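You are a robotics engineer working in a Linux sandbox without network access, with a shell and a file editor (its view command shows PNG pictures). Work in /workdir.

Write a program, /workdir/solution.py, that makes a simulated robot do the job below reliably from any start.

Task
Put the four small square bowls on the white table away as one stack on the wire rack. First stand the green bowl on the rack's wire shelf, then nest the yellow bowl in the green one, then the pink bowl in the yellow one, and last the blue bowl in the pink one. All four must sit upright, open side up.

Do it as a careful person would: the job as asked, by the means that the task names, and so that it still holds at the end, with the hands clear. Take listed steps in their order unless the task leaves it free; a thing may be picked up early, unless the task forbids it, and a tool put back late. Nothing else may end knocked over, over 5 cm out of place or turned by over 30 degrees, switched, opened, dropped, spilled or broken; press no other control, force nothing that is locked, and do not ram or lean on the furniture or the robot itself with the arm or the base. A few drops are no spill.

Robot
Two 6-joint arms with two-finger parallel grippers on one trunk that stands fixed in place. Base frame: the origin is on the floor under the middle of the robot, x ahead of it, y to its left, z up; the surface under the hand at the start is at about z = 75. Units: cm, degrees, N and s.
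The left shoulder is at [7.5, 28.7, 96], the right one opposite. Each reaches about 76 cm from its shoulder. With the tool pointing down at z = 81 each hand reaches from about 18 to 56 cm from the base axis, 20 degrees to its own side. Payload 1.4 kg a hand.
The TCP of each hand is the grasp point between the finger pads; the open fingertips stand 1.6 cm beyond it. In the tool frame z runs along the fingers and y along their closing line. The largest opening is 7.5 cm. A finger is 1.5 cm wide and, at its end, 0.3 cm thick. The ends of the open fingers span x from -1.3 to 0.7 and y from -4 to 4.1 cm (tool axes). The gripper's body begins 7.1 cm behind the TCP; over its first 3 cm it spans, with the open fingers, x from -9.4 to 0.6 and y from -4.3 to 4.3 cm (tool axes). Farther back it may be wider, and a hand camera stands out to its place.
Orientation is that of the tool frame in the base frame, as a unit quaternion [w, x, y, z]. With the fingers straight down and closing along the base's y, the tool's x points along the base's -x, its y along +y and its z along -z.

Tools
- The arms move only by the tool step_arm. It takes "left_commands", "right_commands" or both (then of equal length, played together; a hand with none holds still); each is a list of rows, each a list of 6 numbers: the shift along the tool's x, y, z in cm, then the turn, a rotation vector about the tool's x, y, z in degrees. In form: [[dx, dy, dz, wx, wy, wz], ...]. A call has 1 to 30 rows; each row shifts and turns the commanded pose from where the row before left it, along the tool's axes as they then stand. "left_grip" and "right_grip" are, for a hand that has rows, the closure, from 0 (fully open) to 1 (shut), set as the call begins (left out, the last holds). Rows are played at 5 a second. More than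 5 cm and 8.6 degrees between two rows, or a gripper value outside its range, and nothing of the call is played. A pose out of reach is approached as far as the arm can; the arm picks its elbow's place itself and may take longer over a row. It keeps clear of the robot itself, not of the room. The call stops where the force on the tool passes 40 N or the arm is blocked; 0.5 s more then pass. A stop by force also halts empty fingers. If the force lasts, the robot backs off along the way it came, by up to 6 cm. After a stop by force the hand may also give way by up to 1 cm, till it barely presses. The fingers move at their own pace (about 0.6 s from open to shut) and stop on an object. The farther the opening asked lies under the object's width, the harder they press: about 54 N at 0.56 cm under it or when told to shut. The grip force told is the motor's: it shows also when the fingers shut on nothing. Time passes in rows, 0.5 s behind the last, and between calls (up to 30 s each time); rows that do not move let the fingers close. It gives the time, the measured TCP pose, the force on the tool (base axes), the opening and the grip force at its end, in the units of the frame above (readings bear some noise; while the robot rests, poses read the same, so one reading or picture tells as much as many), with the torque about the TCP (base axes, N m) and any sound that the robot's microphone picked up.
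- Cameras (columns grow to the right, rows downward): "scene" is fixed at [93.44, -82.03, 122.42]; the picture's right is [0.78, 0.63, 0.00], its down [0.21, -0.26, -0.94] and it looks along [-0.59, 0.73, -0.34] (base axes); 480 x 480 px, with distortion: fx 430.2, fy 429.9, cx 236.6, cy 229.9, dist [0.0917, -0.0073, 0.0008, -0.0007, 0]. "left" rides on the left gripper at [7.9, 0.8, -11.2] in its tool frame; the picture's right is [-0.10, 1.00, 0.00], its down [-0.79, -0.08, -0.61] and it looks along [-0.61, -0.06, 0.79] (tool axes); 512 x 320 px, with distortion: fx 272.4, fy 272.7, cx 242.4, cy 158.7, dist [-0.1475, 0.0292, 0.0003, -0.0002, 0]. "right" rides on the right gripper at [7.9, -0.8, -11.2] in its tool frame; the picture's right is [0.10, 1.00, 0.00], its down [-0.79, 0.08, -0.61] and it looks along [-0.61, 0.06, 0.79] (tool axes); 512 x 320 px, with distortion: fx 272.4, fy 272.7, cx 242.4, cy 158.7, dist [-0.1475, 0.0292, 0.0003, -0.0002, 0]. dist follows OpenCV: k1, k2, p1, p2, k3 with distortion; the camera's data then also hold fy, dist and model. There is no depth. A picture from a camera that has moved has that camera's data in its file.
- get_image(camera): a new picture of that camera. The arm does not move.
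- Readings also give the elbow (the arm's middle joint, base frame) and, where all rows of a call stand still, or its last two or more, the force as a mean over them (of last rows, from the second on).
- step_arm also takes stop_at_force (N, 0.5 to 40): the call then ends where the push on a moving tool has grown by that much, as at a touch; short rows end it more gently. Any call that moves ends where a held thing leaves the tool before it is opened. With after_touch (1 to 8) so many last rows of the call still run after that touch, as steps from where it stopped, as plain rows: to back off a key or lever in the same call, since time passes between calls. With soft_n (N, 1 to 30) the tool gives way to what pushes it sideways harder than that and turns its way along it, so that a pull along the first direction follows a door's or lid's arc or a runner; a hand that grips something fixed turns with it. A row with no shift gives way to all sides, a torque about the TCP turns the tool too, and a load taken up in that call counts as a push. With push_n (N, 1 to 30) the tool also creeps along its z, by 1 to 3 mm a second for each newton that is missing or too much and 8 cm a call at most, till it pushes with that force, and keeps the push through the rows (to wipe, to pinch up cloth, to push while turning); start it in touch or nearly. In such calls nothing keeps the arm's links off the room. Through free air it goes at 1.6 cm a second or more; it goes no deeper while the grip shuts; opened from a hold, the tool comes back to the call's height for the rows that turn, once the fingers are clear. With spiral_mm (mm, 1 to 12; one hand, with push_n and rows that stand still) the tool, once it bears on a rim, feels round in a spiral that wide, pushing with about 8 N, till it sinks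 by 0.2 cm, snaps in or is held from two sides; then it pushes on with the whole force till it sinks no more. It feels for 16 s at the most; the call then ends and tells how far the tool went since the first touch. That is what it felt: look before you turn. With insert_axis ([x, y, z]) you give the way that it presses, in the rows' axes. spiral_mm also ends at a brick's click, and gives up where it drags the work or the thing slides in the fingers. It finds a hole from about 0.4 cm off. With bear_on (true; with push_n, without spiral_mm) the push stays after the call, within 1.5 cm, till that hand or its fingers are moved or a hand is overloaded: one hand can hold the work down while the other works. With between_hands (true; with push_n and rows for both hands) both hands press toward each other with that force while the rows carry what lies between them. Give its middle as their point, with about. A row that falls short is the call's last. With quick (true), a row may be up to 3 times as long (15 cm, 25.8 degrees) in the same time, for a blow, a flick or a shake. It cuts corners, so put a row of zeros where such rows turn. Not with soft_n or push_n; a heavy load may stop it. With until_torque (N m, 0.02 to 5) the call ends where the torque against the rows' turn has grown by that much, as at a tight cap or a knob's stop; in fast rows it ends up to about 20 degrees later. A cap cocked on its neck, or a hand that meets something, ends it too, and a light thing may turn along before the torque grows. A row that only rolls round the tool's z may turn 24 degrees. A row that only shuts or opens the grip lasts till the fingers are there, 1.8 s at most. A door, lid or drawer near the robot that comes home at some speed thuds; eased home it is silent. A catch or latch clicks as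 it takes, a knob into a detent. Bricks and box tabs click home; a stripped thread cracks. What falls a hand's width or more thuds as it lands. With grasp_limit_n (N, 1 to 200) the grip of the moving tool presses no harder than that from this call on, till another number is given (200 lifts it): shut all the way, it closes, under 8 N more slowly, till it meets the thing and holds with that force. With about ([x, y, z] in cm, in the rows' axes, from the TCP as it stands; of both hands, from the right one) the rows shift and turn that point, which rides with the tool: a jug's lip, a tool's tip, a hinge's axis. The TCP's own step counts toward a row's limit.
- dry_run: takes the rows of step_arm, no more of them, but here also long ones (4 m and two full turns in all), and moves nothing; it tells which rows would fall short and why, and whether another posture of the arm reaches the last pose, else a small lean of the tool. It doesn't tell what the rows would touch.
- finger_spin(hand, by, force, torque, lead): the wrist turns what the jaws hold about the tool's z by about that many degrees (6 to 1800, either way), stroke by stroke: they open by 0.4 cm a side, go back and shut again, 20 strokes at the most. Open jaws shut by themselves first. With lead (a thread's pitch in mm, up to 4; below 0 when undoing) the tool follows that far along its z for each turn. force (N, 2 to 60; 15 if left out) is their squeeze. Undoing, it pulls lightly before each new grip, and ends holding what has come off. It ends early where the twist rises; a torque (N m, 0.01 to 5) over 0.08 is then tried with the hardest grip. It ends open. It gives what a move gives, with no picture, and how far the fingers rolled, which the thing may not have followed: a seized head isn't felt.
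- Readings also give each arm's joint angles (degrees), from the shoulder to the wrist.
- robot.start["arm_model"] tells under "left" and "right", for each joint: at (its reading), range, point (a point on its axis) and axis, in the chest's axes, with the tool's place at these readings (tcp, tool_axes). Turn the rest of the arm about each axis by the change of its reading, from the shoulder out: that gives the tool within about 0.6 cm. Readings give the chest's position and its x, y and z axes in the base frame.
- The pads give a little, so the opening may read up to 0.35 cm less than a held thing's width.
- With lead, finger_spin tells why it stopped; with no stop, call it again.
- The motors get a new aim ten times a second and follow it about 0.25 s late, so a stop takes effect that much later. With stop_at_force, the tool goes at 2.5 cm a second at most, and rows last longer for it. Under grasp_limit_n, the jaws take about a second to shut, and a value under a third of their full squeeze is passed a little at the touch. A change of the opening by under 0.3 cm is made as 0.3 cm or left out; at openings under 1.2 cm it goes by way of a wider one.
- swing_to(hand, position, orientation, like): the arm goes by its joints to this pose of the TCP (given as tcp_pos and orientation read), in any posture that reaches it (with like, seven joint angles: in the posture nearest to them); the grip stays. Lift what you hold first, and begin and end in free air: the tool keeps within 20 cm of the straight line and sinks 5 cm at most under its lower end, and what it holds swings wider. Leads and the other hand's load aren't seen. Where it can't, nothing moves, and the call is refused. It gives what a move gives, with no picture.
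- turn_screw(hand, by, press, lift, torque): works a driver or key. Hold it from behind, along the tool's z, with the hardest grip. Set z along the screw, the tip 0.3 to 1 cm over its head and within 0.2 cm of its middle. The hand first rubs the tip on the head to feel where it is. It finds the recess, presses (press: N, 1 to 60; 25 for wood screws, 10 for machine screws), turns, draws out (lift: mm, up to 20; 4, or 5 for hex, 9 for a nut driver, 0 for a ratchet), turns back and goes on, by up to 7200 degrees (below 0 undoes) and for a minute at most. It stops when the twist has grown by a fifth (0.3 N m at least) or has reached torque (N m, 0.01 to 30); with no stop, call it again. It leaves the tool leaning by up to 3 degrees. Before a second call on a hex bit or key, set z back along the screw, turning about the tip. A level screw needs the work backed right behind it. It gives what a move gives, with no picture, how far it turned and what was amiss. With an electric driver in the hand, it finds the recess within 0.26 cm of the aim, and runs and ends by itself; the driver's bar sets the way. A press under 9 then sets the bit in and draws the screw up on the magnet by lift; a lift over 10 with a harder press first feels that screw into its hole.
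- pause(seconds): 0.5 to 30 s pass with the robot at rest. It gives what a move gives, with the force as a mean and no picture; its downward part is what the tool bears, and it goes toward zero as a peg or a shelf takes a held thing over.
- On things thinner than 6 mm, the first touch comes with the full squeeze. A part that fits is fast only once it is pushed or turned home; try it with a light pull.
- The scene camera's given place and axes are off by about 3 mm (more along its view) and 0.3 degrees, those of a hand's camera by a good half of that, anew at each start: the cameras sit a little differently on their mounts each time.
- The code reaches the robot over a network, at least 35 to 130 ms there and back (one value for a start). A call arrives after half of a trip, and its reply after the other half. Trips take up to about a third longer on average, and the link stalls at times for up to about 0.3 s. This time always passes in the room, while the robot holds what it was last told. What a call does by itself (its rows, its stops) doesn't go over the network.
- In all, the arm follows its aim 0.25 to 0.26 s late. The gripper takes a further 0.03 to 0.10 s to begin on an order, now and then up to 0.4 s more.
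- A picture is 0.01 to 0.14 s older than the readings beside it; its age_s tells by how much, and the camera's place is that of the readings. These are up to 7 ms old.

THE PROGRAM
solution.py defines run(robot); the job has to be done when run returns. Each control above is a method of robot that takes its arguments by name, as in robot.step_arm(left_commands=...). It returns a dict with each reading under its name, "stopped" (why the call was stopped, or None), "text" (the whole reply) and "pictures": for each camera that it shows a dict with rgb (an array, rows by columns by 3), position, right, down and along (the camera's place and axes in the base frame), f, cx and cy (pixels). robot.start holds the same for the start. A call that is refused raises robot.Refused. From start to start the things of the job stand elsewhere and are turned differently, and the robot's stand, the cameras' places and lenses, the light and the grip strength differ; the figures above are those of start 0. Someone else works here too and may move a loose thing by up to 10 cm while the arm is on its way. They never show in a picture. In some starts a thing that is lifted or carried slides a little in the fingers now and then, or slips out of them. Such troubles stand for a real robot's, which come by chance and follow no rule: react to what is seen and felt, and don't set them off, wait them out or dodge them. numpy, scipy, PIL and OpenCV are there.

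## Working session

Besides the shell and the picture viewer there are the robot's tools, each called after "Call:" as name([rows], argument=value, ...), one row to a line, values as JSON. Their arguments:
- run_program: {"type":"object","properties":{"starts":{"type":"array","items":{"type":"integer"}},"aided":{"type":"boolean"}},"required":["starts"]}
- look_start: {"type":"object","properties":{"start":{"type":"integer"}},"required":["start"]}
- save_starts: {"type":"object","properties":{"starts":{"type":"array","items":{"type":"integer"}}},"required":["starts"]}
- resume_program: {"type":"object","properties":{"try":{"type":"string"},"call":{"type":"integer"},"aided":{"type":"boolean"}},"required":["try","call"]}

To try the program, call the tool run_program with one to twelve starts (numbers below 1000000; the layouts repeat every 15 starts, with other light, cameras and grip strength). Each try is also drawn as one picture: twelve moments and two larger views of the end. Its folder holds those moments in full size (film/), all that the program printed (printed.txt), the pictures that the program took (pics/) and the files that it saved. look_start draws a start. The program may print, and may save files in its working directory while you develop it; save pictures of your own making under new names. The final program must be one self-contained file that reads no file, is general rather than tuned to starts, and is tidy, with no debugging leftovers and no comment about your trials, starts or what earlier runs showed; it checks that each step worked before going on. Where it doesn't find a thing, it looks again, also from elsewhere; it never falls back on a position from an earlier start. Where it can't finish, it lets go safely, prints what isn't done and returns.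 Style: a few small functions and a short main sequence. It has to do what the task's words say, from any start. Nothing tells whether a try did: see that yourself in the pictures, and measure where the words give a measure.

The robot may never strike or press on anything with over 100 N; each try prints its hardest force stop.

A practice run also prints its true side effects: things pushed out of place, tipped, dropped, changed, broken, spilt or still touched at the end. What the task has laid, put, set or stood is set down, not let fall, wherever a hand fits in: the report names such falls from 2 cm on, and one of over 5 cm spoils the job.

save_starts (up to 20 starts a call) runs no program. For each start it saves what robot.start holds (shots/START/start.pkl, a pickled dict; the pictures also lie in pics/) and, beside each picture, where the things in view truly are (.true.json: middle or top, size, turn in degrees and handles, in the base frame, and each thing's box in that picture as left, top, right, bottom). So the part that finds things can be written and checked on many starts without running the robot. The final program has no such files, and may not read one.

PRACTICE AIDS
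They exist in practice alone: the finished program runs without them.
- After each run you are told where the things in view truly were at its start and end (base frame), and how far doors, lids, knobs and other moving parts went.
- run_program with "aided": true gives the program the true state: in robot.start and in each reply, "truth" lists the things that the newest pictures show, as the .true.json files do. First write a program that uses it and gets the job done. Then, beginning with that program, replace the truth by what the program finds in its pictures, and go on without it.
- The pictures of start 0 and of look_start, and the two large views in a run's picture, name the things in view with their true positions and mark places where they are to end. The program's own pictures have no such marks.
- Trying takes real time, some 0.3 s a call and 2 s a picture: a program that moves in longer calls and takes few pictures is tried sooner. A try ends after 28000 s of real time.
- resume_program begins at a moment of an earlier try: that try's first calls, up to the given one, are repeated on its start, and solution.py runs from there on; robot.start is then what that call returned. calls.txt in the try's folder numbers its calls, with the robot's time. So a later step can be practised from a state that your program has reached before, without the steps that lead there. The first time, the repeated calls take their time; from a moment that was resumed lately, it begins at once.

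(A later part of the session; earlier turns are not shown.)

Call:
run_program(starts=[1,2,3,4,5,6,7,8,9,10,11,12], aided=true)

```text
start 1: the program ran to its end; ended at 158 s after 89 calls; force stops 0; side effects: none; picture: runs/009_start1/film.png
truly, at the start (base frame, cm): square bowl middle [46.1, -53.6, 77.2], turned -14.0 degrees; wire rack top [67.3, -29.0, 89.9], turned -135.0 degrees; square bowl middle [36.7, -3.9, 77.2], turned 75.0 degrees; green bowl top [46.1, -53.6, 75.4], turned -14.0 degrees; square bowl middle [59.8, -4.4, 77.2], turned -69.0 degrees; yellow bowl top [36.7, -3.9, 75.4], turned 75.0 degrees; square bowl middle [46.1, -19.6, 77.2], turned 105.0 degrees; pink bowl top [59.8, -4.4, 75.4], turned -69.0 degrees
truly, at the end (base frame, cm): square bowl middle [60.8, -35.2, 92.1], turned 58.0 degrees; wire rack top [67.3, -29.0, 89.9], turned -135.0 degrees; square bowl middle [60.8, -35.2, 93.1], turned 58.0 degrees; green bowl top [60.8, -35.2, 90.3], turned 58.0 degrees; square bowl middle [60.8, -35.2, 94.0], turned -122.0 degrees; yellow bowl top [60.8, -35.2, 91.3], turned 58.0 degrees; square bowl middle [60.8, -35.2, 95.0], turned 148.0 degrees; pink bowl top [60.8, -35.2, 92.3], turned -122.0 degrees
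looks 27 cpu 20 t 158.2

start 2: the program ran to its end; ended at 162 s after 97 calls; force stops 0; side effects: none; picture: runs/009_start2/film.png
truly, at the start (base frame, cm): square bowl middle [48.7, -57.9, 77.2], turned -93.0 degrees; wire rack top [70.0, -25.3, 89.9], turned -135.0 degrees; square bowl middle [39.0, 3.5, 77.2], turned 35.0 degrees; green bowl top [48.7, -57.9, 75.4], turned -93.0 degrees; square bowl middle [58.5, -5.4, 77.2], turned -53.0 degrees; yellow bowl top [39.0, 3.5, 75.4], turned 35.0 degrees; square bowl middle [49.6, -16.1, 77.2], turned 103.0 degrees; pink bowl top [58.5, -5.4, 75.4], turned -53.0 degrees
truly, at the end (base frame, cm): square bowl middle [63.2, -31.7, 92.1], turned -30.0 degrees; wire rack top [70.0, -25.3, 89.9], turned -135.0 degrees; square bowl middle [63.2, -31.7, 93.1], turned 60.0 degrees; green bowl top [63.2, -31.7, 90.3], turned -30.0 degrees; square bowl middle [63.2, -31.7, 94.0], turned -30.0 degrees; yellow bowl top [63.2, -31.7, 91.3], turned 60.0 degrees; square bowl middle [63.2, -31.7, 95.0], turned 150.0 degrees; pink bowl top [63.2, -31.7, 92.3], turned -30.0 degrees
looks 29 cpu 18 t 161.5 ['pick: the green bowl has moved']

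start 3: the program ran to its end; ended at 174 s after 95 calls; force stops 0; side effects: none; picture: runs/009_start3/film.png
truly, at the start (base frame, cm): square bowl middle [71.3, -22.2, 77.2], turned -26.0 degrees; wire rack top [68.1, 7.9, 89.9], turned -90.0 degrees; square bowl middle [27.7, 14.1, 77.2], turned 6.0 degrees; square bowl middle [46.8, 17.7, 77.2], turned -128.0 degrees; yellow bowl top [27.7, 14.1, 75.4], turned 6.0 degrees; square bowl middle [48.6, -5.4, 77.2], turned -172.0 degrees; pink bowl top [46.8, 17.7, 75.4], turned -128.0 degrees
truly, at the end (base frame, cm): square bowl middle [65.1, 1.4, 92.1], turned 5.0 degrees; wire rack top [68.1, 7.9, 89.9], turned -90.0 degrees; square bowl middle [65.1, 1.4, 93.7], turned 117.0 degrees; green bowl top [65.1, 1.4, 90.3], turned 5.0 degrees; square bowl middle [65.1, 1.4, 94.7], turned -153.0 degrees; yellow bowl top [65.1, 1.4, 92.0], turned 117.0 degrees; square bowl middle [65.1, 1.4, 95.7], turned -153.0 degrees; pink bowl top [65.1, 1.4, 92.9], turned -153.0 degrees
looks 27 cpu 16 t 173.8

start 4: the program ran to its end; ended at 184 s after 102 calls; force stops 0; side effects: none; picture: runs/009_start4/film.png
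truly, at the start (base frame, cm): square bowl middle [31.3, -52.3, 77.2], turned 176.0 degrees; wire rack top [58.7, -37.6, 89.9], turned -135.0 degrees; square bowl middle [30.5, -7.0, 77.2], turned 31.0 degrees; green bowl top [31.3, -52.3, 75.4], turned 176.0 degrees; square bowl middle [49.0, -12.8, 77.2], turned 22.0 degrees; yellow bowl top [30.5, -7.0, 75.4], turned 31.0 degrees; square bowl middle [35.7, -26.5, 77.2], turned -122.0 degrees; pink bowl top [49.0, -12.8, 75.4], turned 22.0 degrees; wire rack middle [58.6, -38.0, 83.5], turned -135.0 degrees
truly, at the end (base frame, cm): square bowl middle [58.1, -38.3, 92.1], turned -135.0 degrees; wire rack top [58.7, -37.6, 89.9], turned -135.0 degrees; square bowl middle [58.1, -38.3, 93.1], turned 135.0 degrees; green bowl top [58.1, -38.3, 90.3], turned -135.0 degrees; square bowl middle [58.1, -38.3, 94.0], turned 45.0 degrees; yellow bowl top [58.1, -38.3, 91.3], turned 135.0 degrees; square bowl middle [58.1, -38.3, 95.0], turned -45.0 degrees; pink bowl top [58.1, -38.3, 92.3], turned 45.0 degrees; wire rack middle [58.6, -38.0, 83.5], turned -135.0 degrees
looks 30 cpu 23 t 184.1 ['pick: the yellow bowl is not in sight']

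start 5: the program ran to its end; ended at 172 s after 100 calls; force stops 0; side effects: none; picture: runs/009_start5/film.png
truly, at the start (base frame, cm): square bowl middle [73.1, -23.0, 77.2], turned -149.0 degrees; wire rack top [67.2, 11.6, 89.9], turned -90.0 degrees; square bowl middle [30.8, 13.3, 77.2], turned -127.0 degrees; square bowl middle [45.3, 19.1, 77.2], turned -95.0 degrees; yellow bowl top [30.8, 13.3, 75.4], turned -127.0 degrees; square bowl middle [49.4, -5.7, 77.2], turned -87.0 degrees; pink bowl top [45.3, 19.1, 75.4], turned -95.0 degrees; wire rack middle [67.4, 11.2, 83.5], turned -90.0 degrees
truly, at the end (base frame, cm): square bowl middle [62.4, 8.6, 92.1], turned -90.0 degrees; wire rack top [67.2, 11.6, 89.9], turned -90.0 degrees; square bowl middle [62.4, 8.6, 93.1], turned -90.0 degrees; green bowl top [62.4, 8.6, 90.3], turned -90.0 degrees; square bowl middle [62.4, 8.6, 94.0], turned -90.0 degrees; yellow bowl top [62.4, 8.6, 91.3], turned -90.0 degrees; square bowl middle [62.4, 8.7, 95.0], turned -90.0 degrees; pink bowl top [62.4, 8.7, 92.3], turned -90.0 degrees
looks 28 cpu 16 t 171.8

start 6: the program ran to its end; ended at 222 s after 127 calls; force stops 0; side effects: none; picture: runs/009_start6/film.png
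truly, at the start (base frame, cm): square bowl middle [65.5, -31.8, 77.2], turned 150.0 degrees; wire rack top [73.0, 6.6, 89.9], turned -90.0 degrees; square bowl middle [32.2, 8.0, 77.2], turned 8.0 degrees; green bowl top [65.5, -31.8, 75.4], turned 150.0 degrees; square bowl middle [48.4, 18.1, 77.2], turned 141.0 degrees; yellow bowl top [32.2, 8.0, 75.4], turned 8.0 degrees; square bowl middle [48.1, -2.9, 77.2], turned 30.0 degrees; pink bowl top [48.4, 18.1, 75.4], turned 141.0 degrees
truly, at the end (base frame, cm): square bowl middle [70.5, 9.9, 92.1], turned -161.0 degrees; wire rack top [73.0, 6.6, 89.9], turned -90.0 degrees; square bowl middle [70.5, 9.9, 93.1], turned 109.0 degrees; green bowl top [70.5, 9.9, 90.3], turned -161.0 degrees; square bowl middle [70.5, 9.9, 94.0], turned -161.0 degrees; yellow bowl top [70.5, 9.9, 91.3], turned 109.0 degrees; square bowl middle [70.5, 9.9, 95.0], turned 109.0 degrees; pink bowl top [70.5, 9.9, 92.3], turned -161.0 degrees
looks 34 cpu 22 t 222.3 ['choose: no grasp reaches both the bowl and its place']

start 7: the program ran to its end; ended at 209 s after 117 calls; force stops 0; side effects: none; picture: runs/009_start7/film.png
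truly, at the start (base frame, cm): square bowl middle [66.7, -24.2, 77.2], turned 8.0 degrees; wire rack top [76.3, 6.6, 89.9], turned -90.0 degrees; square bowl middle [37.9, -0.5, 77.2], turned -15.0 degrees; green bowl top [66.7, -24.2, 75.4], turned 8.0 degrees; square bowl middle [52.2, 16.2, 77.2], turned -149.0 degrees; yellow bowl top [37.9, -0.5, 75.4], turned -15.0 degrees; square bowl middle [54.9, -10.8, 77.2], turned -110.0 degrees; pink bowl top [52.2, 16.2, 75.4], turned -149.0 degrees
truly, at the end (base frame, cm): square bowl middle [71.9, 15.7, 92.1], turned 46.0 degrees; wire rack top [76.3, 6.6, 89.9], turned -90.0 degrees; square bowl middle [71.9, 15.7, 93.1], turned 46.0 degrees; green bowl top [71.9, 15.7, 90.3], turned 46.0 degrees; square bowl middle [52.2, 16.2, 77.2], turned -149.0 degrees; yellow bowl top [71.9, 15.7, 91.3], turned 46.0 degrees; square bowl middle [54.9, -10.8, 77.2], turned -110.0 degrees; pink bowl top [52.2, 16.2, 75.4], turned -149.0 degrees
Not put away: pink, blue, because no grasp reaches both the bowl and its place.
looks 32 cpu 32 t 208.7 ['choose: no grasp reaches both the bowl and its place', 'pick: the green bowl has moved', 'choose: no grasp reaches both the bowl and its place', 'choose: no grasp reaches both the bowl and its place', 'choose: no grasp reaches both the bowl and its place', 'choose: no grasp reaches both the bowl and its place', 'choose: no grasp reaches both the bowl and its place', 'choose: no grasp reaches both the bowl and its place', 'choose: no grasp reaches both the bowl and its place', 'choose: no grasp reaches both the bowl and its place', 'choose: no grasp reaches both the bowl and its place', 'choose: no grasp reaches both the bowl and its place']

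start 8: the program ran to its end; ended at 152 s after 84 calls; force stops 0; side effects: none; picture: runs/009_start8/film.png
truly, at the start (base frame, cm): square bowl middle [71.5, -43.8, 77.2], turned -96.0 degrees; wire rack top [68.1, -8.9, 89.9], turned -90.0 degrees; square bowl middle [28.0, -7.3, 77.2], turned 75.0 degrees; green bowl top [71.5, -43.8, 75.4], turned -96.0 degrees; square bowl middle [43.4, 3.0, 77.2], turned 73.0 degrees; yellow bowl top [28.0, -7.3, 75.4], turned 75.0 degrees; square bowl middle [44.9, -21.7, 77.2], turned 167.0 degrees; pink bowl top [43.4, 3.0, 75.4], turned 73.0 degrees; wire rack middle [68.3, -9.3, 83.5], turned -90.0 degrees
truly, at the end (base frame, cm): square bowl middle [68.0, -10.2, 92.1], turned -18.0 degrees; wire rack top [68.1, -8.9, 89.9], turned -90.0 degrees; square bowl middle [68.0, -10.2, 93.1], turned -18.0 degrees; green bowl top [68.0, -10.2, 90.3], turned -18.0 degrees; square bowl middle [68.0, -10.2, 94.0], turned 72.0 degrees; yellow bowl top [68.0, -10.2, 91.3], turned -18.0 degrees; square bowl middle [68.0, -10.2, 95.0], turned 162.0 degrees; pink bowl top [68.0, -10.2, 92.3], turned 72.0 degrees
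looks 27 cpu 15 t 152.1

start 9: the program ran to its end; ended at 247 s after 168 calls; force stops 0; side effects: none; picture: runs/009_start9/film.png
truly, at the start (base frame, cm): square bowl middle [20.4, -73.6, 77.2], turned -78.0 degrees; wire rack top [44.6, -51.7, 89.9], turned -135.0 degrees; square bowl middle [20.1, -22.6, 77.2], turned -63.0 degrees; green bowl top [20.4, -73.6, 75.4], turned -78.0 degrees; square bowl middle [40.7, -25.5, 77.2], turned 112.0 degrees; yellow bowl top [20.1, -22.6, 75.4], turned -63.0 degrees; square bowl middle [17.3, -47.2, 77.2], turned -17.0 degrees; pink bowl top [40.7, -25.5, 75.4], turned 112.0 degrees; wire rack middle [44.5, -52.1, 83.5], turned -135.0 degrees
truly, at the end (base frame, cm): square bowl middle [43.7, -52.4, 92.1], turned -30.0 degrees; wire rack top [44.6, -51.7, 89.9], turned -135.0 degrees; square bowl middle [43.7, -52.4, 93.1], turned 60.0 degrees; green bowl top [43.7, -52.4, 90.3], turned -30.0 degrees; square bowl middle [43.7, -52.4, 94.0], turned 150.0 degrees; yellow bowl top [43.7, -52.4, 91.3], turned 60.0 degrees; square bowl middle [43.7, -52.4, 95.0], turned -120.0 degrees; pink bowl top [43.7, -52.4, 92.3], turned 150.0 degrees; wire rack middle [44.5, -52.1, 83.5], turned -135.0 degrees
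looks 35 cpu 20 t 246.7 ['pick: the right arm was stopped (it fell short)', 'set_down: the right arm was stopped (it fell short)', 'free_hands: the right arm was stopped (it fell short)', 'pick: the right arm was stopped (it fell short)', 'locate: the right arm was stopped (it fell short)']

start 10: the program ran to its end; ended at 163 s after 86 calls; force stops 0; side effects: none; picture: runs/009_start10/film.png
truly, at the start (base frame, cm): square bowl middle [54.8, -39.4, 77.2], turned 46.0 degrees; wire rack top [70.8, -11.9, 89.9], turned -135.0 degrees; square bowl middle [42.4, 10.6, 77.2], turned -40.0 degrees; green bowl top [54.8, -39.4, 75.4], turned 46.0 degrees; square bowl middle [61.2, 9.9, 77.2], turned -10.0 degrees; yellow bowl top [42.4, 10.6, 75.4], turned -40.0 degrees; square bowl middle [51.5, -4.4, 77.2], turned 138.0 degrees; pink bowl top [61.2, 9.9, 75.4], turned -10.0 degrees
truly, at the end (base frame, cm): square bowl middle [66.0, -16.6, 92.1], turned 60.0 degrees; wire rack top [70.8, -11.9, 89.9], turned -135.0 degrees; square bowl middle [66.0, -16.6, 93.1], turned -30.0 degrees; square bowl middle [66.0, -16.6, 94.0], turned -30.0 degrees; square bowl middle [66.0, -16.6, 95.0], turned 150.0 degrees
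looks 27 cpu 16 t 162.5

start 11: the program ran to its end; ended at 154 s after 98 calls; force stops 0; side effects: none; picture: runs/009_start11/film.png
truly, at the start (base frame, cm): square bowl middle [63.7, -37.9, 77.2], turned -74.0 degrees; wire rack top [73.1, -7.7, 89.9], turned -90.0 degrees; square bowl middle [33.0, -6.5, 77.2], turned -126.0 degrees; green bowl top [63.7, -37.9, 75.4], turned -74.0 degrees; square bowl middle [49.0, -3.5, 77.2], turned 25.0 degrees; yellow bowl top [33.0, -6.5, 75.4], turned -126.0 degrees; square bowl middle [53.0, -23.9, 77.2], turned -79.0 degrees; pink bowl top [49.0, -3.5, 75.4], turned 25.0 degrees
truly, at the end (base frame, cm): square bowl middle [69.3, -15.0, 92.1], turned -37.0 degrees; wire rack top [73.1, -7.7, 89.9], turned -90.0 degrees; square bowl middle [69.3, -15.0, 93.1], turned 143.0 degrees; green bowl top [69.3, -15.0, 90.3], turned -37.0 degrees; square bowl middle [69.3, -15.0, 94.0], turned -37.0 degrees; yellow bowl top [69.3, -15.0, 91.3], turned 143.0 degrees; square bowl middle [69.3, -15.0, 95.0], turned -37.0 degrees; pink bowl top [69.3, -15.0, 92.3], turned -37.0 degrees
looks 27 cpu 15 t 154.2

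start 12: the program ran to its end; ended at 188 s after 109 calls; force stops 0; side effects: none; picture: runs/009_start12/film.png
truly, at the start (base frame, cm): square bowl middle [57.4, -11.2, 77.2], turned -39.0 degrees; wire rack top [68.1, 19.4, 89.9], turned -90.0 degrees; square bowl middle [30.7, 13.1, 77.2], turned 169.0 degrees; green bowl top [57.4, -11.2, 75.4], turned -39.0 degrees; square bowl middle [48.0, 24.7, 77.2], turned 19.0 degrees; yellow bowl top [30.7, 13.1, 75.4], turned 169.0 degrees; square bowl middle [50.0, 4.6, 77.2], turned 118.0 degrees; pink bowl top [48.0, 24.7, 75.4], turned 19.0 degrees; wire rack middle [68.3, 19.0, 83.5], turned -90.0 degrees
truly, at the end (base frame, cm): square bowl middle [68.5, 19.0, 92.1], turned -61.0 degrees; square bowl middle [68.5, 19.0, 93.1], turned -61.0 degrees; green bowl top [68.5, 19.0, 90.3], turned -61.0 degrees; square bowl middle [68.5, 19.0, 94.0], turned 29.0 degrees; yellow bowl top [68.5, 19.0, 91.3], turned -61.0 degrees; square bowl middle [68.5, 19.0, 95.0], turned 119.0 degrees; pink bowl top [68.5, 19.0, 92.3], turned 29.0 degrees
looks 34 cpu 17 t 188.2 ['nest: the yellow bowl does not lie in the hand as it should']
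```

```bash
cd /workdir && ls && ls src dev runs && wc -l src/* && cat dev/build.sh && cat src/a_geo.py src/b_arm.py
```

```text
__pycache__
dev
pics
runs
shots
solution.py
src
start0
dev:
build.sh
cal.pkl
exp1.py
exp2.py
fric.py
ik.py
kin.py
lib0.py
m1.png
m2.png
m3.png
m4.png
mont.py
obs.pkl
rack1.py
rack2.py
res.py
seg.py
show.py
sol.py
summ.py
t1.py
t10.py
t11.py
t12.py
t13.py
t14.py
t2.py
t3.py
t4.py
t5.py
t6.py
t7.py
t8.py
t9.py
tail.py
x1.py
z.png
z1.png

runs:
003_start29
004_start0
004_start10
004_start20
004_start28
004_start4
004_start7
005_start0
006_start0
006_start4
007_start0
008_start0
008_start1
008_start4
009_start1
009_start10
009_start11
009_start12
009_start2
009_start3
009_start4
009_start5
009_start6
009_start7
009_start8
009_start9

src:
a_geo.py
b_arm.py
c_view.py
d_rack.py
e_world.py
f_plan.py
g_main.py
  105 src/a_geo.py
  123 src/b_arm.py
  133 src/c_view.py
   57 src/d_rack.py
  234 src/e_world.py
   82 src/f_plan.py
  227 src/g_main.py
  961 total
#!/bin/bash
# build.sh [dev] [extra files]
cd /workdir; cat src/[a-z]_*.py > dev/sol.py; cp dev/sol.py solution.py
if [ "$1" = dev ]; then shift; cat "$@" dev/tail.py </dev/null >> solution.py; fi
python -m py_compile solution.py && wc -l dev/sol.py
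"""Stack the four square bowls on the wire rack: green, then yellow, pink and blue nested in it.

The bowls are wider than the jaws open, so each is pinched by the middle of one wall. The scene camera tells roughly
where things are; every grasp and every release is aimed and checked with the camera of the hand that does it.
Lengths are in cm, angles in degrees, and poses are 4 x 4 matrices (or arrays of them).
"""
import copy
import functools
import itertools
from collections import namedtuple

import cv2
import numpy as np
from numpy.linalg import inv, norm
from scipy import ndimage
from scipy.linalg import block_diag
from scipy.spatial.transform import Rotation

ORDER = ("green", "yellow", "pink", "blue")
TABLE = 75.0
SHELF = TABLE + 14.9
RIM = 4.4             # a bowl's height
WALL_SLOPE = 17.0
NEST = 1.0            # how much higher a nested bowl stands than the one that holds it
DEPTH = 1.8           # how far under the rim the fingers reach
OPEN = 3.0            # the opening of the jaws round a wall
EMPTY = 0.1           # jaws that shut further than this hold nothing
HOVER = 4.8           # the height over its place from which a bowl is set down
# A bowl's outside as rings: height, half width, exponent of the rounded square.
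BOWL_RINGS = [(4.4, 4.60, 2.8), (4.2, 4.65, 2.8), (3.0, 4.35, 2.9), (2.0, 4.05, 2.95),
              (1.3, 3.69, 3.5), (0.7, 3.19, 4.1), (0.35, 2.73, 4.4), (0.0, 2.15, 4.4)]
# The rack's bars from the middle of its footprint: one end, the other end, thickness.
RACK_BARS = ([((x, y, 0.5), (x, y, 14.0), 1.15) for x in (-15.75, 15.75) for y in (-9.95, 9.95)]
             + [((x, -9.5, 16.55), (x, 9.5, 16.55), 1.1) for x in (-15.75, 15.75)]
             + [((-15, y, 15.0), (15, y, 15.0), 0.8) for y in (-9.9, 9.9)])
RACK_WIRES = [((-13, y, 14.8), (13, y, 14.8), 0.0) for y in (-6.6, -3.3, 0, 3.3, 6.6)]


class Trouble(Exception):
    """A step did not work."""


# ---------------------------------------------------------------- geometry

def pose(position=(0, 0, 0), rotvec=(0, 0, 0)):
    """The pose, or array of poses, with this position and rotation vector."""
    position, rotvec = np.broadcast_arrays(np.asarray(position, float), np.asarray(rotvec, float))
    turn = Rotation.from_rotvec(rotvec.reshape(-1, 3).copy(), degrees=True).as_matrix()
    T = np.zeros(position.shape[:-1] + (4, 4))
    T[..., :3, :3], T[..., :3, 3], T[..., 3, 3] = turn.reshape(T.shape[:-2] + (3, 3)), position, 1
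    return T


def from_axes(axes, position):
    return pose(position, Rotation.from_matrix(np.transpose(axes)).as_rotvec(degrees=True))


def upright(x, y, z, yaw):
    x, y, z, yaw = np.broadcast_arrays(x, y, z, yaw)
    return pose(np.stack([x, y, z], -1), yaw[..., None] * Z)


def nudge(step):
    return pose(step[..., :3], step[..., 3:6])


def between(A, B):
    """The shift and turn, along A's axes, that lead from pose A to pose B."""
    D = inv(A) @ B
    turn = Rotation.from_matrix(D[..., :3, :3].reshape(-1, 3, 3)).as_rotvec(degrees=True)
    return np.concatenate([D[..., :3, 3], turn.reshape(D.shape[:-2] + (3,))], -1)


def apply(T, points):
    return points @ np.swapaxes(T[..., :3, :3], -1, -2) + T[..., None, :3, 3]


def tilt_of(T):
    return np.degrees(np.arccos(np.clip(T[..., 2, 2], -1, 1)))


def grid(*axes):
    return np.array(list(itertools.product(*axes)), float)


def spread(a, b, step):
    """Points from a to b, at most a step apart."""
    return np.linspace(a, b, int(norm(np.subtract(b, a)) / step) + 2)


def ring(height, half, exponent, count):
    a = np.linspace(0, 2 * np.pi, count, endpoint=False)
    r = half / (np.abs(np.cos(a)) ** exponent + np.abs(np.sin(a)) ** exponent) ** (1 / exponent)
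    return np.stack([r * np.cos(a), r * np.sin(a), np.full(count, height)], 1)


def linearise(f, x, step=0.01):
    """The value and the Jacobian of a function that takes a batch of vectors."""
    y = f(x + np.vstack([np.zeros(len(x)), step * np.eye(len(x))]))
    return y[0], (y[1:] - y[0]).T / step


X, Y, Z = np.eye(3)
BOWL = np.vstack([ring(*r, 56) for r in BOWL_RINGS])
QUARTERS = upright(0, 0, 0, np.arange(0, 360, 90))


# ---------------------------------------------------------------- the arms

def finger_points(opening):
    """The corners of both fingers in the tool's frame."""
    corners = [(0.6, 0, 1.6), (-0.9, 0, 1.6), (0.6, 0.35, 1.6), (-0.9, 0.35, 1.6), (-2, 0, 0), (0.65, 0.8, 0),
               (-3.8, 0, -2), (0.65, 0, -2), (0.65, 1.2, -2), (-6, 0, -4), (0.65, 0, -4), (0.65, 1.7, -4),
               (-9.4, 0, -5.5), (0.65, 0, -5.7), (0.65, 2.4, -5.7), (-4.4, 3.3, -5.7)]
    return [(np.array(corners) + opening / 2 * Y) * (1, side, 1) for side in (1, -1)]


# The gripper's body, its camera and the wrist as balls in the tool's frame: x, y, z, radius.
HAND_BALLS = np.vstack([grid((-8.2, -4.4, -0.6), (-3.2, 0, 3.2), [-8], [1.7]), grid([-4.4], [0], (-11.5, -15, -18), [3.2]),
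                        [(8.2, 0.6, -11.8, 1.7), (8.2, -0.6, -11.8, 1.7), (5, 0, -12, 1.0), (2, 0, -12, 1.0)]])


class Arm:
    """One arm. Its angles count from the upright arm: azimuth, shoulder, elbow, wrist pitch, lean and roll."""

    JOINTS = [0, 1, 3, 4, 5, 6]
    FRICTION = np.array([0.15, 0.5, 0.2, 0.2, 0.25, 0.25])    # a moving joint trails its aim by at least this

    def __init__(self, robot, hand):
        self.robot, self.hand = robot, hand
        start, model = robot.start, robot.start["arm_model"][hand]
        chest = from_axes(start["chest axes"], start["chest position"])
        tool = chest @ from_axes(model["tool_axes"], model["tcp"])
        axis = np.array(model["axis"])[self.JOINTS] @ chest[:3, :3].T
        point = apply(chest, np.array(model["point"])[self.JOINTS])
        wrist = point[5] + axis[5] * np.linalg.lstsq(np.c_[axis[4], -axis[5]], point[5] - point[4], rcond=None)[0][1]
        self.base = point[0] * (1, 1, 0)
        flat = (np.vstack([point[1:4], wrist]) - self.base) @ np.c_[np.cross(axis[1], Z), Z]
        self.shoulder, self.lengths = flat[0], norm(np.diff(flat, axis=0), axis=1)
        self.wrist = apply(inv(tool), wrist[None])[0]
        self.sign = np.sign([axis[0, 2], 1, 1, 1, np.cross(axis[3], tool[:3, 2]) @ axis[4], axis[5] @ tool[:3, 2]])
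        self.zero = np.array(model["at"])[self.JOINTS] - self.sign * self.ik(tool)
        self.limits = np.sort((np.array(model["range"])[self.JOINTS].T - self.zero) * self.sign, axis=0)
        self.read(start)
        self.goal, self.lead = self.angles, np.zeros(6)
        self.mount = inv(self.fk(self.angles)) @ camera_pose(start["pictures"][hand])

    def read(self, reply):
        self.angles = (np.array(reply[f"{self.hand}_joint angles"])[self.JOINTS] - self.zero) * self.sign
        self.opening = reply[f"{self.hand}_gripper_width"]

    def skeleton(self, q):
        """Where the elbow, the wrist's pitch joint and the wrist's centre are."""
        a = np.radians(q)
        slope = np.cumsum(a[..., 1:4], -1)
        r = self.shoulder[0] + np.cumsum(self.lengths * np.sin(slope), -1)
        z = self.shoulder[1] + np.cumsum(self.lengths * np.cos(slope), -1)
        return self.base + np.stack([r * np.cos(a[..., :1]), r * np.sin(a[..., :1]), z], -1)

    def fk(self, q):
        return (pose(self.skeleton(q)[..., 2, :], q[..., :1] * Z) @ pose(rotvec=q[..., 1:4].sum(-1)[..., None] * Y)
                @ pose(rotvec=q[..., 4:5] * X) @ pose(rotvec=q[..., 5:] * Z) @ pose(-self.wrist))

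    def ik(self, T):
        """The angles for a tool pose; not numbers where it is out of reach."""
        w = T[..., :3, 3] + T[..., :3, :3] @ self.wrist - self.base
        azimuth = np.arctan2(w[..., 1], w[..., 0])
        c, s = np.cos(azimuth)[..., None], np.sin(azimuth)[..., None]
        out, side = c * T[..., 0, :3] + s * T[..., 1, :3], c * T[..., 1, :3] - s * T[..., 0, :3]
        pitch = np.arctan2(out[..., 2], T[..., 2, 2]) % (2 * np.pi)
        lean, roll = -np.arcsin(np.clip(side[..., 2], -1, 1)), np.arctan2(side[..., 0], side[..., 1])
        upper, fore, last = self.lengths
        u = np.hypot(w[..., 0], w[..., 1]) - last * np.sin(pitch) - self.shoulder[0]
        v = w[..., 2] - last * np.cos(pitch) - self.shoulder[1]
        with np.errstate(invalid="ignore"):
            bend = np.arccos((u * u + v * v - upper ** 2 - fore ** 2) / (2 * upper * fore))
        up = np.arctan2(u, v) - np.arctan2(fore * np.sin(bend), upper + fore * np.cos(bend))
        return np.degrees(np.stack([azimuth, up, bend, pitch - up - bend, lean, roll], -1))

    def slack(self, q):
        """Roughly how many cm the arm is from full stretch and from its joints' ends."""
        stretch = self.lengths[:2].sum() * (1 - np.cos(np.radians(q[..., 2] / 2)))
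        ends = np.minimum(q - self.limits[0], self.limits[1] - q).min(-1) / 4
        return np.nan_to_num(np.minimum(stretch, ends), nan=-9)

    def balls(self, q):
        """Centres and radii of balls that cover the hand without its fingers, the wrist and the forearm."""
        elbow, joint, _ = np.moveaxis(self.skeleton(q), -2, 0)
        motor = apply(self.fk(q * (1, 1, 1, 1, 1, 0)), self.wrist[None] - 6.8 * X)
        centres = [apply(self.fk(q), HAND_BALLS[:, :3]), motor, np.linspace(elbow, joint, 5, axis=-2)]
        return np.concatenate(centres, -2), np.r_[HAND_BALLS[:, 3], [4.3] * 6]

    def play(self, goals, trim=0.0, **options):
        """Send one row for each goal, aiming ahead of it by what the joints' friction holds back."""
        aims = [self.goal + self.lead]
        for goal in goals:
            push, lead = 2 * (goal - self.goal) + trim, self.lead + trim
            self.lead = np.clip(lead + push, np.minimum(lead, -self.FRICTION), np.maximum(lead, self.FRICTION))
            self.goal = goal
            aims.append(goal + self.lead)
        poses = self.fk(np.array(aims))
        rows = between(poses[:-1], poses[1:])
        for i in range(0, len(rows), 30):
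            reply = self.robot.step_arm(**{f"{self.hand}_commands": rows[i:i + 30].tolist()}, **options)
            self.read(reply)
            if reply["stopped"] or np.abs(self.angles - aims[min(i + 30, len(rows))]).max() > 6:
                self.goal, self.lead = self.angles, np.zeros(6)
                raise Trouble(f"the {self.hand} arm was stopped ({reply['stopped'] or 'it fell short'})")

    def follow(self, path, pace=3.6):
        """Move along a fine path of angles at up to `pace` cm a row, easing in and out."""
        path = np.vstack([self.goal, path])
        poses = self.fk(path)
        steps = between(poses[:-1], poses[1:])
        way = np.r_[0, np.cumsum(np.maximum(norm(steps[:, :3], axis=1), norm(steps[:, 3:], axis=1) / 2))]
        t = np.linspace(0, 1, int(1.5 * way[-1] / pace) + 3)[1:]
        self.play(np.stack([np.interp(way[-1] * t * t * (3 - 2 * t), way, joint) for joint in path.T], 1))

    def settle(self, within):
        """Take up what the soft joints still lack of the goal. They come to rest a little differently each time."""
        for _ in range(4):
            miss = between(self.fk(self.angles), self.fk(self.goal))
            if norm(miss[:3]) < within and norm(miss[3:]) < 6 * within:
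                break
            self.play([self.goal], trim=np.clip(0.6 * (self.goal - self.angles), -1.5 - self.lead, 1.5 - self.lead))

    def grip(self, opening):
        self.play([self.goal] * 3, **{f"{self.hand}_grip": 1 - opening / 7.5})
```

```bash
cd /workdir && cat src/c_view.py src/d_rack.py
```

```text
# ---------------------------------------------------------------- pictures

# Each bowl's direction in the plane (log red/green, log blue/green), its spread, and the least distance from grey.
HUES = {"green": (-107, 22, 0.42), "yellow": (-71, 16, 0.35), "pink": (3, 22, 0.20), "blue": (152, 18, 0.27)}
# A bowl's fitted pose, the linear equations that its outline gives for a step from that pose, the share of the
# outline that was seen, and how badly it fits.
Fit = namedtuple("Fit", "pose evidence share cost")


def camera_pose(picture):
    return from_axes([picture["right"], picture["down"], picture["along"]], picture["position"])


def tint_of(rgb):
    """The smoothed picture, and its log red/green and log blue/green."""
    image = cv2.GaussianBlur(rgb.astype(np.float32), (0, 0), 0.7) + 4
    return image, np.log(image[..., ::2] / image[..., 1:2])


def colour_cast(rgb):
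    """The tint of the bright, greyish part of a picture."""
    image, tint = tint_of(rgb)
    light, daylight = image.mean(-1), np.array([-0.1, 0.08])
    grey = (light > np.median(light)) & (light < 245) & (norm(tint - daylight, axis=-1) < 0.25)
    return np.median(tint[grey], 0) if grey.sum() > 500 else daylight


def grow(mask, pixels):
    return cv2.dilate(mask.astype(np.uint8), np.ones((2 * pixels + 1,) * 2, np.uint8)) > 0


def beyond(points, hull):
    """How far points lie outside a convex outline."""
    normal = (np.roll(hull, -1, 0) - hull)[:, ::-1] * (1, -1)
    normal /= norm(normal, axis=1, keepdims=True) + 1e-9
    return (points @ normal.T - (hull * normal).sum(1)).max(1)


class View:
    """A picture without its lens distortion, split into the bowls' colours. Poses are in the camera's frame."""

    def __init__(self, picture, cast, arm=None):
        rgb, border = picture["rgb"], 48 if arm else 0
        self.arm, self.angles = arm, arm and arm.angles
        self.f, self.centre = picture["f"], np.array([picture["cx"], picture["cy"]]) + border
        lens = np.array([[self.f, 0, picture["cx"]], [0, picture.get("fy", self.f), picture["cy"]], [0, 0, 1]])
        ideal = np.array([[self.f, 0, self.centre[0]], [0, self.f, self.centre[1]], [0, 0, 1]])
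        size = (rgb.shape[1] + 2 * border, rgb.shape[0] + 2 * border)
        u, v = cv2.initUndistortRectifyMap(lens, np.array(picture.get("dist", [0] * 5), float), None, ideal, size, cv2.CV_32FC1)
        self.image, tint = tint_of(cv2.remap(rgb, u, v, cv2.INTER_CUBIC, borderMode=cv2.BORDER_REPLICATE))
        self.clear = (u > 3) & (v > 3) & (u < rgb.shape[1] - 4) & (v < rgb.shape[0] - 4)
        a, b = np.moveaxis(tint - cast, -1, 0)
        hue, self.depth = np.degrees(np.arctan2(b, a)), np.hypot(a, b)
        vivid = (self.depth * self.image.mean(-1) > 9) & grow(self.clear, 3)
        self.masks = {colour: ndimage.binary_opening((np.abs((hue - middle + 180) % 360 - 180) < width)
                                                     & (self.depth > least) & vivid, np.ones((2, 2)))
                      for colour, (middle, width, least) in HUES.items()}
        if arm:
            for part in finger_points(arm.opening) + [grid((-9.4, 0.6), (-4.3, 4.3), (-6.5, -8))]:
                self.clear &= ~grow(self.fill(self.hull(inv(arm.mount), part)), 6)

    def project(self, T, points):
        p = apply(T, points)
        return self.f * p[..., :2] / np.maximum(p[..., 2:], 1) + self.centre

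    def hull(self, T, points):
        pixels = self.project(T, points)
        return pixels[cv2.convexHull(pixels.astype(np.float32), returnPoints=False)[:, 0]]

    def fill(self, hull):
        return cv2.fillConvexPoly(np.zeros(self.clear.shape, np.uint8), np.int32(hull * 8), 1, shift=3) > 0

    def blobs(self, colour):
        """The patches of a colour, largest first."""
        labels, _ = ndimage.label(self.masks[colour])
        sizes = np.bincount(labels[self.clear])[1:]
        return [labels == i + 1 for i in np.argsort(-sizes)[:6] if sizes[i] >= 30]

    def edge(self, colour, mask):
        """Points on a patch's outline, to a fraction of a pixel, where it borders on a dull background."""
        contours, _ = cv2.findContours(mask.astype(np.uint8), cv2.RETR_EXTERNAL, cv2.CHAIN_APPROX_NONE)
        p = np.vstack([np.zeros((0, 2), int)] + [c[:, 0] for c in contours])
        hidden = grow(~self.clear, 1) | grow(np.any([m for c, m in self.masks.items() if c != colour], 0), 4)
        p = p[~hidden[p[:, 1], p[:, 0]]]
        if not len(p):
            return p
        slope = np.dstack(np.gradient(cv2.GaussianBlur(mask.astype(np.float32), (0, 0), 1.5))[::-1])[p[:, 1], p[:, 0]]
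        outward = -slope / (norm(slope, axis=1, keepdims=True) + 1e-9)
        u, v = np.float32(p[:, None] + np.arange(-3, 3.6, 0.5)[:, None] * outward[:, None]).T
        profile, depth = (cv2.remap(image, u.T.copy(), v.T.copy(), cv2.INTER_LINEAR, borderMode=cv2.BORDER_REPLICATE)
                          for image in (self.image, np.float32(self.depth)))
        profile -= 0.85 * profile.mean(-1, keepdims=True)
        profile -= profile[:, -3:].mean(1, keepdims=True)
        inner = profile[:, :3].mean(1, keepdims=True)
        share = np.clip((profile * inner).sum(-1) / ((inner * inner).sum(-1) + 1e-6), 0, 1)
        p = p + (share[:, 2:-2].sum(1, keepdims=True) / 2 - 2.25) * outward
        return p[depth[:, -1] < np.minimum(0.4, 0.65 * depth[:, 0])]

    def fit(self, colour, T, cov):
        """Fit a bowl to its outline, from a guess T with this covariance. None if no such bowl is there."""
        if min(apply(T, BOWL)[:, 2]) < 1:
            return None
        near = grow(self.fill(self.hull(T, BOWL)), 12)
        mask = np.any([np.zeros_like(near)] + [blob for blob in self.blobs(colour) if near[blob].mean() > 0.25], 0)
        edge = self.edge(colour, mask)
        length = len(edge)
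        if length < 30:
            return None
        edge, noise = edge[::length // 160 + 1], 0.3 + 0.025 * self.f / norm(T[:3, 3])

        def misses(steps):
            return np.array([beyond(edge, self.hull(t, BOWL)) for t in T @ nudge(steps)])

        step, prior = np.zeros(6), inv(cov)
        for scale in noise * np.r_[np.geomspace(40, 1.5, 12), [1.5] * 3]:
            miss, J = linearise(misses, step)
            weight = 25 / len(miss) / (scale ** 2 + miss ** 2)
            step = step - np.linalg.solve(J.T * weight @ J + prior, J.T * weight @ miss + prior @ step)
        T = T @ nudge(step)
        miss, J = linearise(misses, np.zeros(6))
        hull, matched = self.hull(T, BOWL), np.mean(np.abs(miss) < 3 * noise)
        inside = self.fill(hull)
        shown = inside & self.clear & (mask | (self.depth < 0.3) & ~np.any(list(self.masks.values()), 0))
        self.why = (length, matched, (~grow(inside, 3))[mask & self.clear].mean(), mask[shown].mean())  # DEV
        if matched < 0.5 or (~grow(inside, 3))[mask & self.clear].mean() > 0.04 or mask[shown].mean() < 0.6:
            return None
        # The first column stands for an outline that is found too wide or too narrow all round.
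        rows = np.c_[np.ones(len(miss)), J, miss] * np.sqrt(25 / len(miss) / (scale ** 2 + miss ** 2))[:, None]
        evidence = np.linalg.qr(np.vstack([rows, np.eye(8)[0] / noise]), mode="r")[1:7, 1:]
        share = length * matched / cv2.arcLength(np.float32(hull), True)
        return Fit(T, evidence, share, np.log1p((miss / scale) ** 2).mean())


# ---------------------------------------------------------------- finding the rack

BAR_POINTS = np.vstack([[np.r_[p, np.subtract(b, a) / norm(np.subtract(b, a)), width] for p in spread(a, b, 4.5 if width else 9)]
                        for a, b, width in RACK_BARS + RACK_WIRES])


def straight_edges(view, count=16):
    """For each of several directions, how clearly a straight edge runs that way through each pixel (0 to 1)."""
    dy, dx = np.gradient(np.log(view.image.mean(-1) + 20))
    maps = []
    for a in np.arange(count) * np.pi / count:
        line, t = np.zeros((15, 15), np.float32), np.linspace(-6, 6, 40)
        np.add.at(line, (np.rint(7 + t * np.sin(a)).astype(int), np.rint(7 + t * np.cos(a)).astype(int)), 1 / len(t))
        maps.append(np.abs(cv2.filter2D(dy * np.float32(np.cos(a)) - dx * np.float32(np.sin(a)), -1, line)))
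    best = np.max(maps, 0)
    maps = np.maximum(maps * (maps / (best + 1e-6)) ** 4 - 2 * np.median(best[view.clear]), 0)
    return maps / (maps + 0.015)


def rack_scorer(view, camera, reach):
    """A function that tells how well racks at given (x, y, yaw) match the edges within `reach` pixels of their bars."""
    maps = np.array([cv2.dilate(m, np.ones((2 * reach + 1,) * 2, np.uint8)) for m in straight_edges(view)])
    maps -= (np.roll(maps, 4, 0) + np.roll(maps, -4, 0)) / 4
    maps[:, ~view.clear] = maps[:, view.clear].mean()
    maps -= maps.mean()

    def score(places):
        T = inv(camera) @ upright(places[:, 0], places[:, 1], TABLE, places[:, 2])
        middle = view.project(T, BAR_POINTS[:, :3])
        run = view.project(T, BAR_POINTS[:, :3] + BAR_POINTS[:, 3:6]) - middle
        angle = np.arctan2(run[..., 1], run[..., 0])
        half = view.f * BAR_POINTS[:, 6] / 2 / np.maximum(apply(T, BAR_POINTS[:, :3])[..., 2], 1)
        direction, total = np.rint(angle * len(maps) / np.pi).astype(int) % len(maps), 0
        for side in (half, -half):
            u = np.rint(middle[..., 0] - side * np.sin(angle)).astype(int).clip(0, maps.shape[2] - 1)
            v = np.rint(middle[..., 1] + side * np.cos(angle)).astype(int).clip(0, maps.shape[1] - 1)
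            total += maps[direction, v, u].mean(-1) / 2
        return total
    return score


def find_rack(shots):
    """The rack's pose that best fits pictures (view, camera pose), and how well it fits the last of them."""
    coarse, fine = ([rack_scorer(view, camera, reach) for view, camera in shots] for reach in (4, 1))
    places = grid(np.arange(26, 95, 2), np.arange(-80, 81, 2), np.arange(0, 180, 6))
    scores = np.concatenate([sum(f(part) for f in coarse) for part in np.array_split(places, 20)])
    found = []
    for _ in range(10):
        best = places[scores.argmax()]
        scores[(norm(places[:, :2] - best[:2], axis=1) < 4) & (np.abs((places[:, 2] - best[2] + 90) % 180 - 90) < 13)] = -9
        near = best + grid(np.arange(-2.4, 2.5, 0.4), np.arange(-2.4, 2.5, 0.4), np.arange(-6, 6.1, 1))
        fit = sum(f(near) for f in coarse) + sum(f(near) for f in fine) + 2 * fine[-1](near)
        found.append((fit.max(), *near[fit.argmax()]))
    _, x, y, yaw = max(found)
    return upright(x, y, TABLE, yaw), fine[-1](np.array([[x, y, yaw]]))[0]
```

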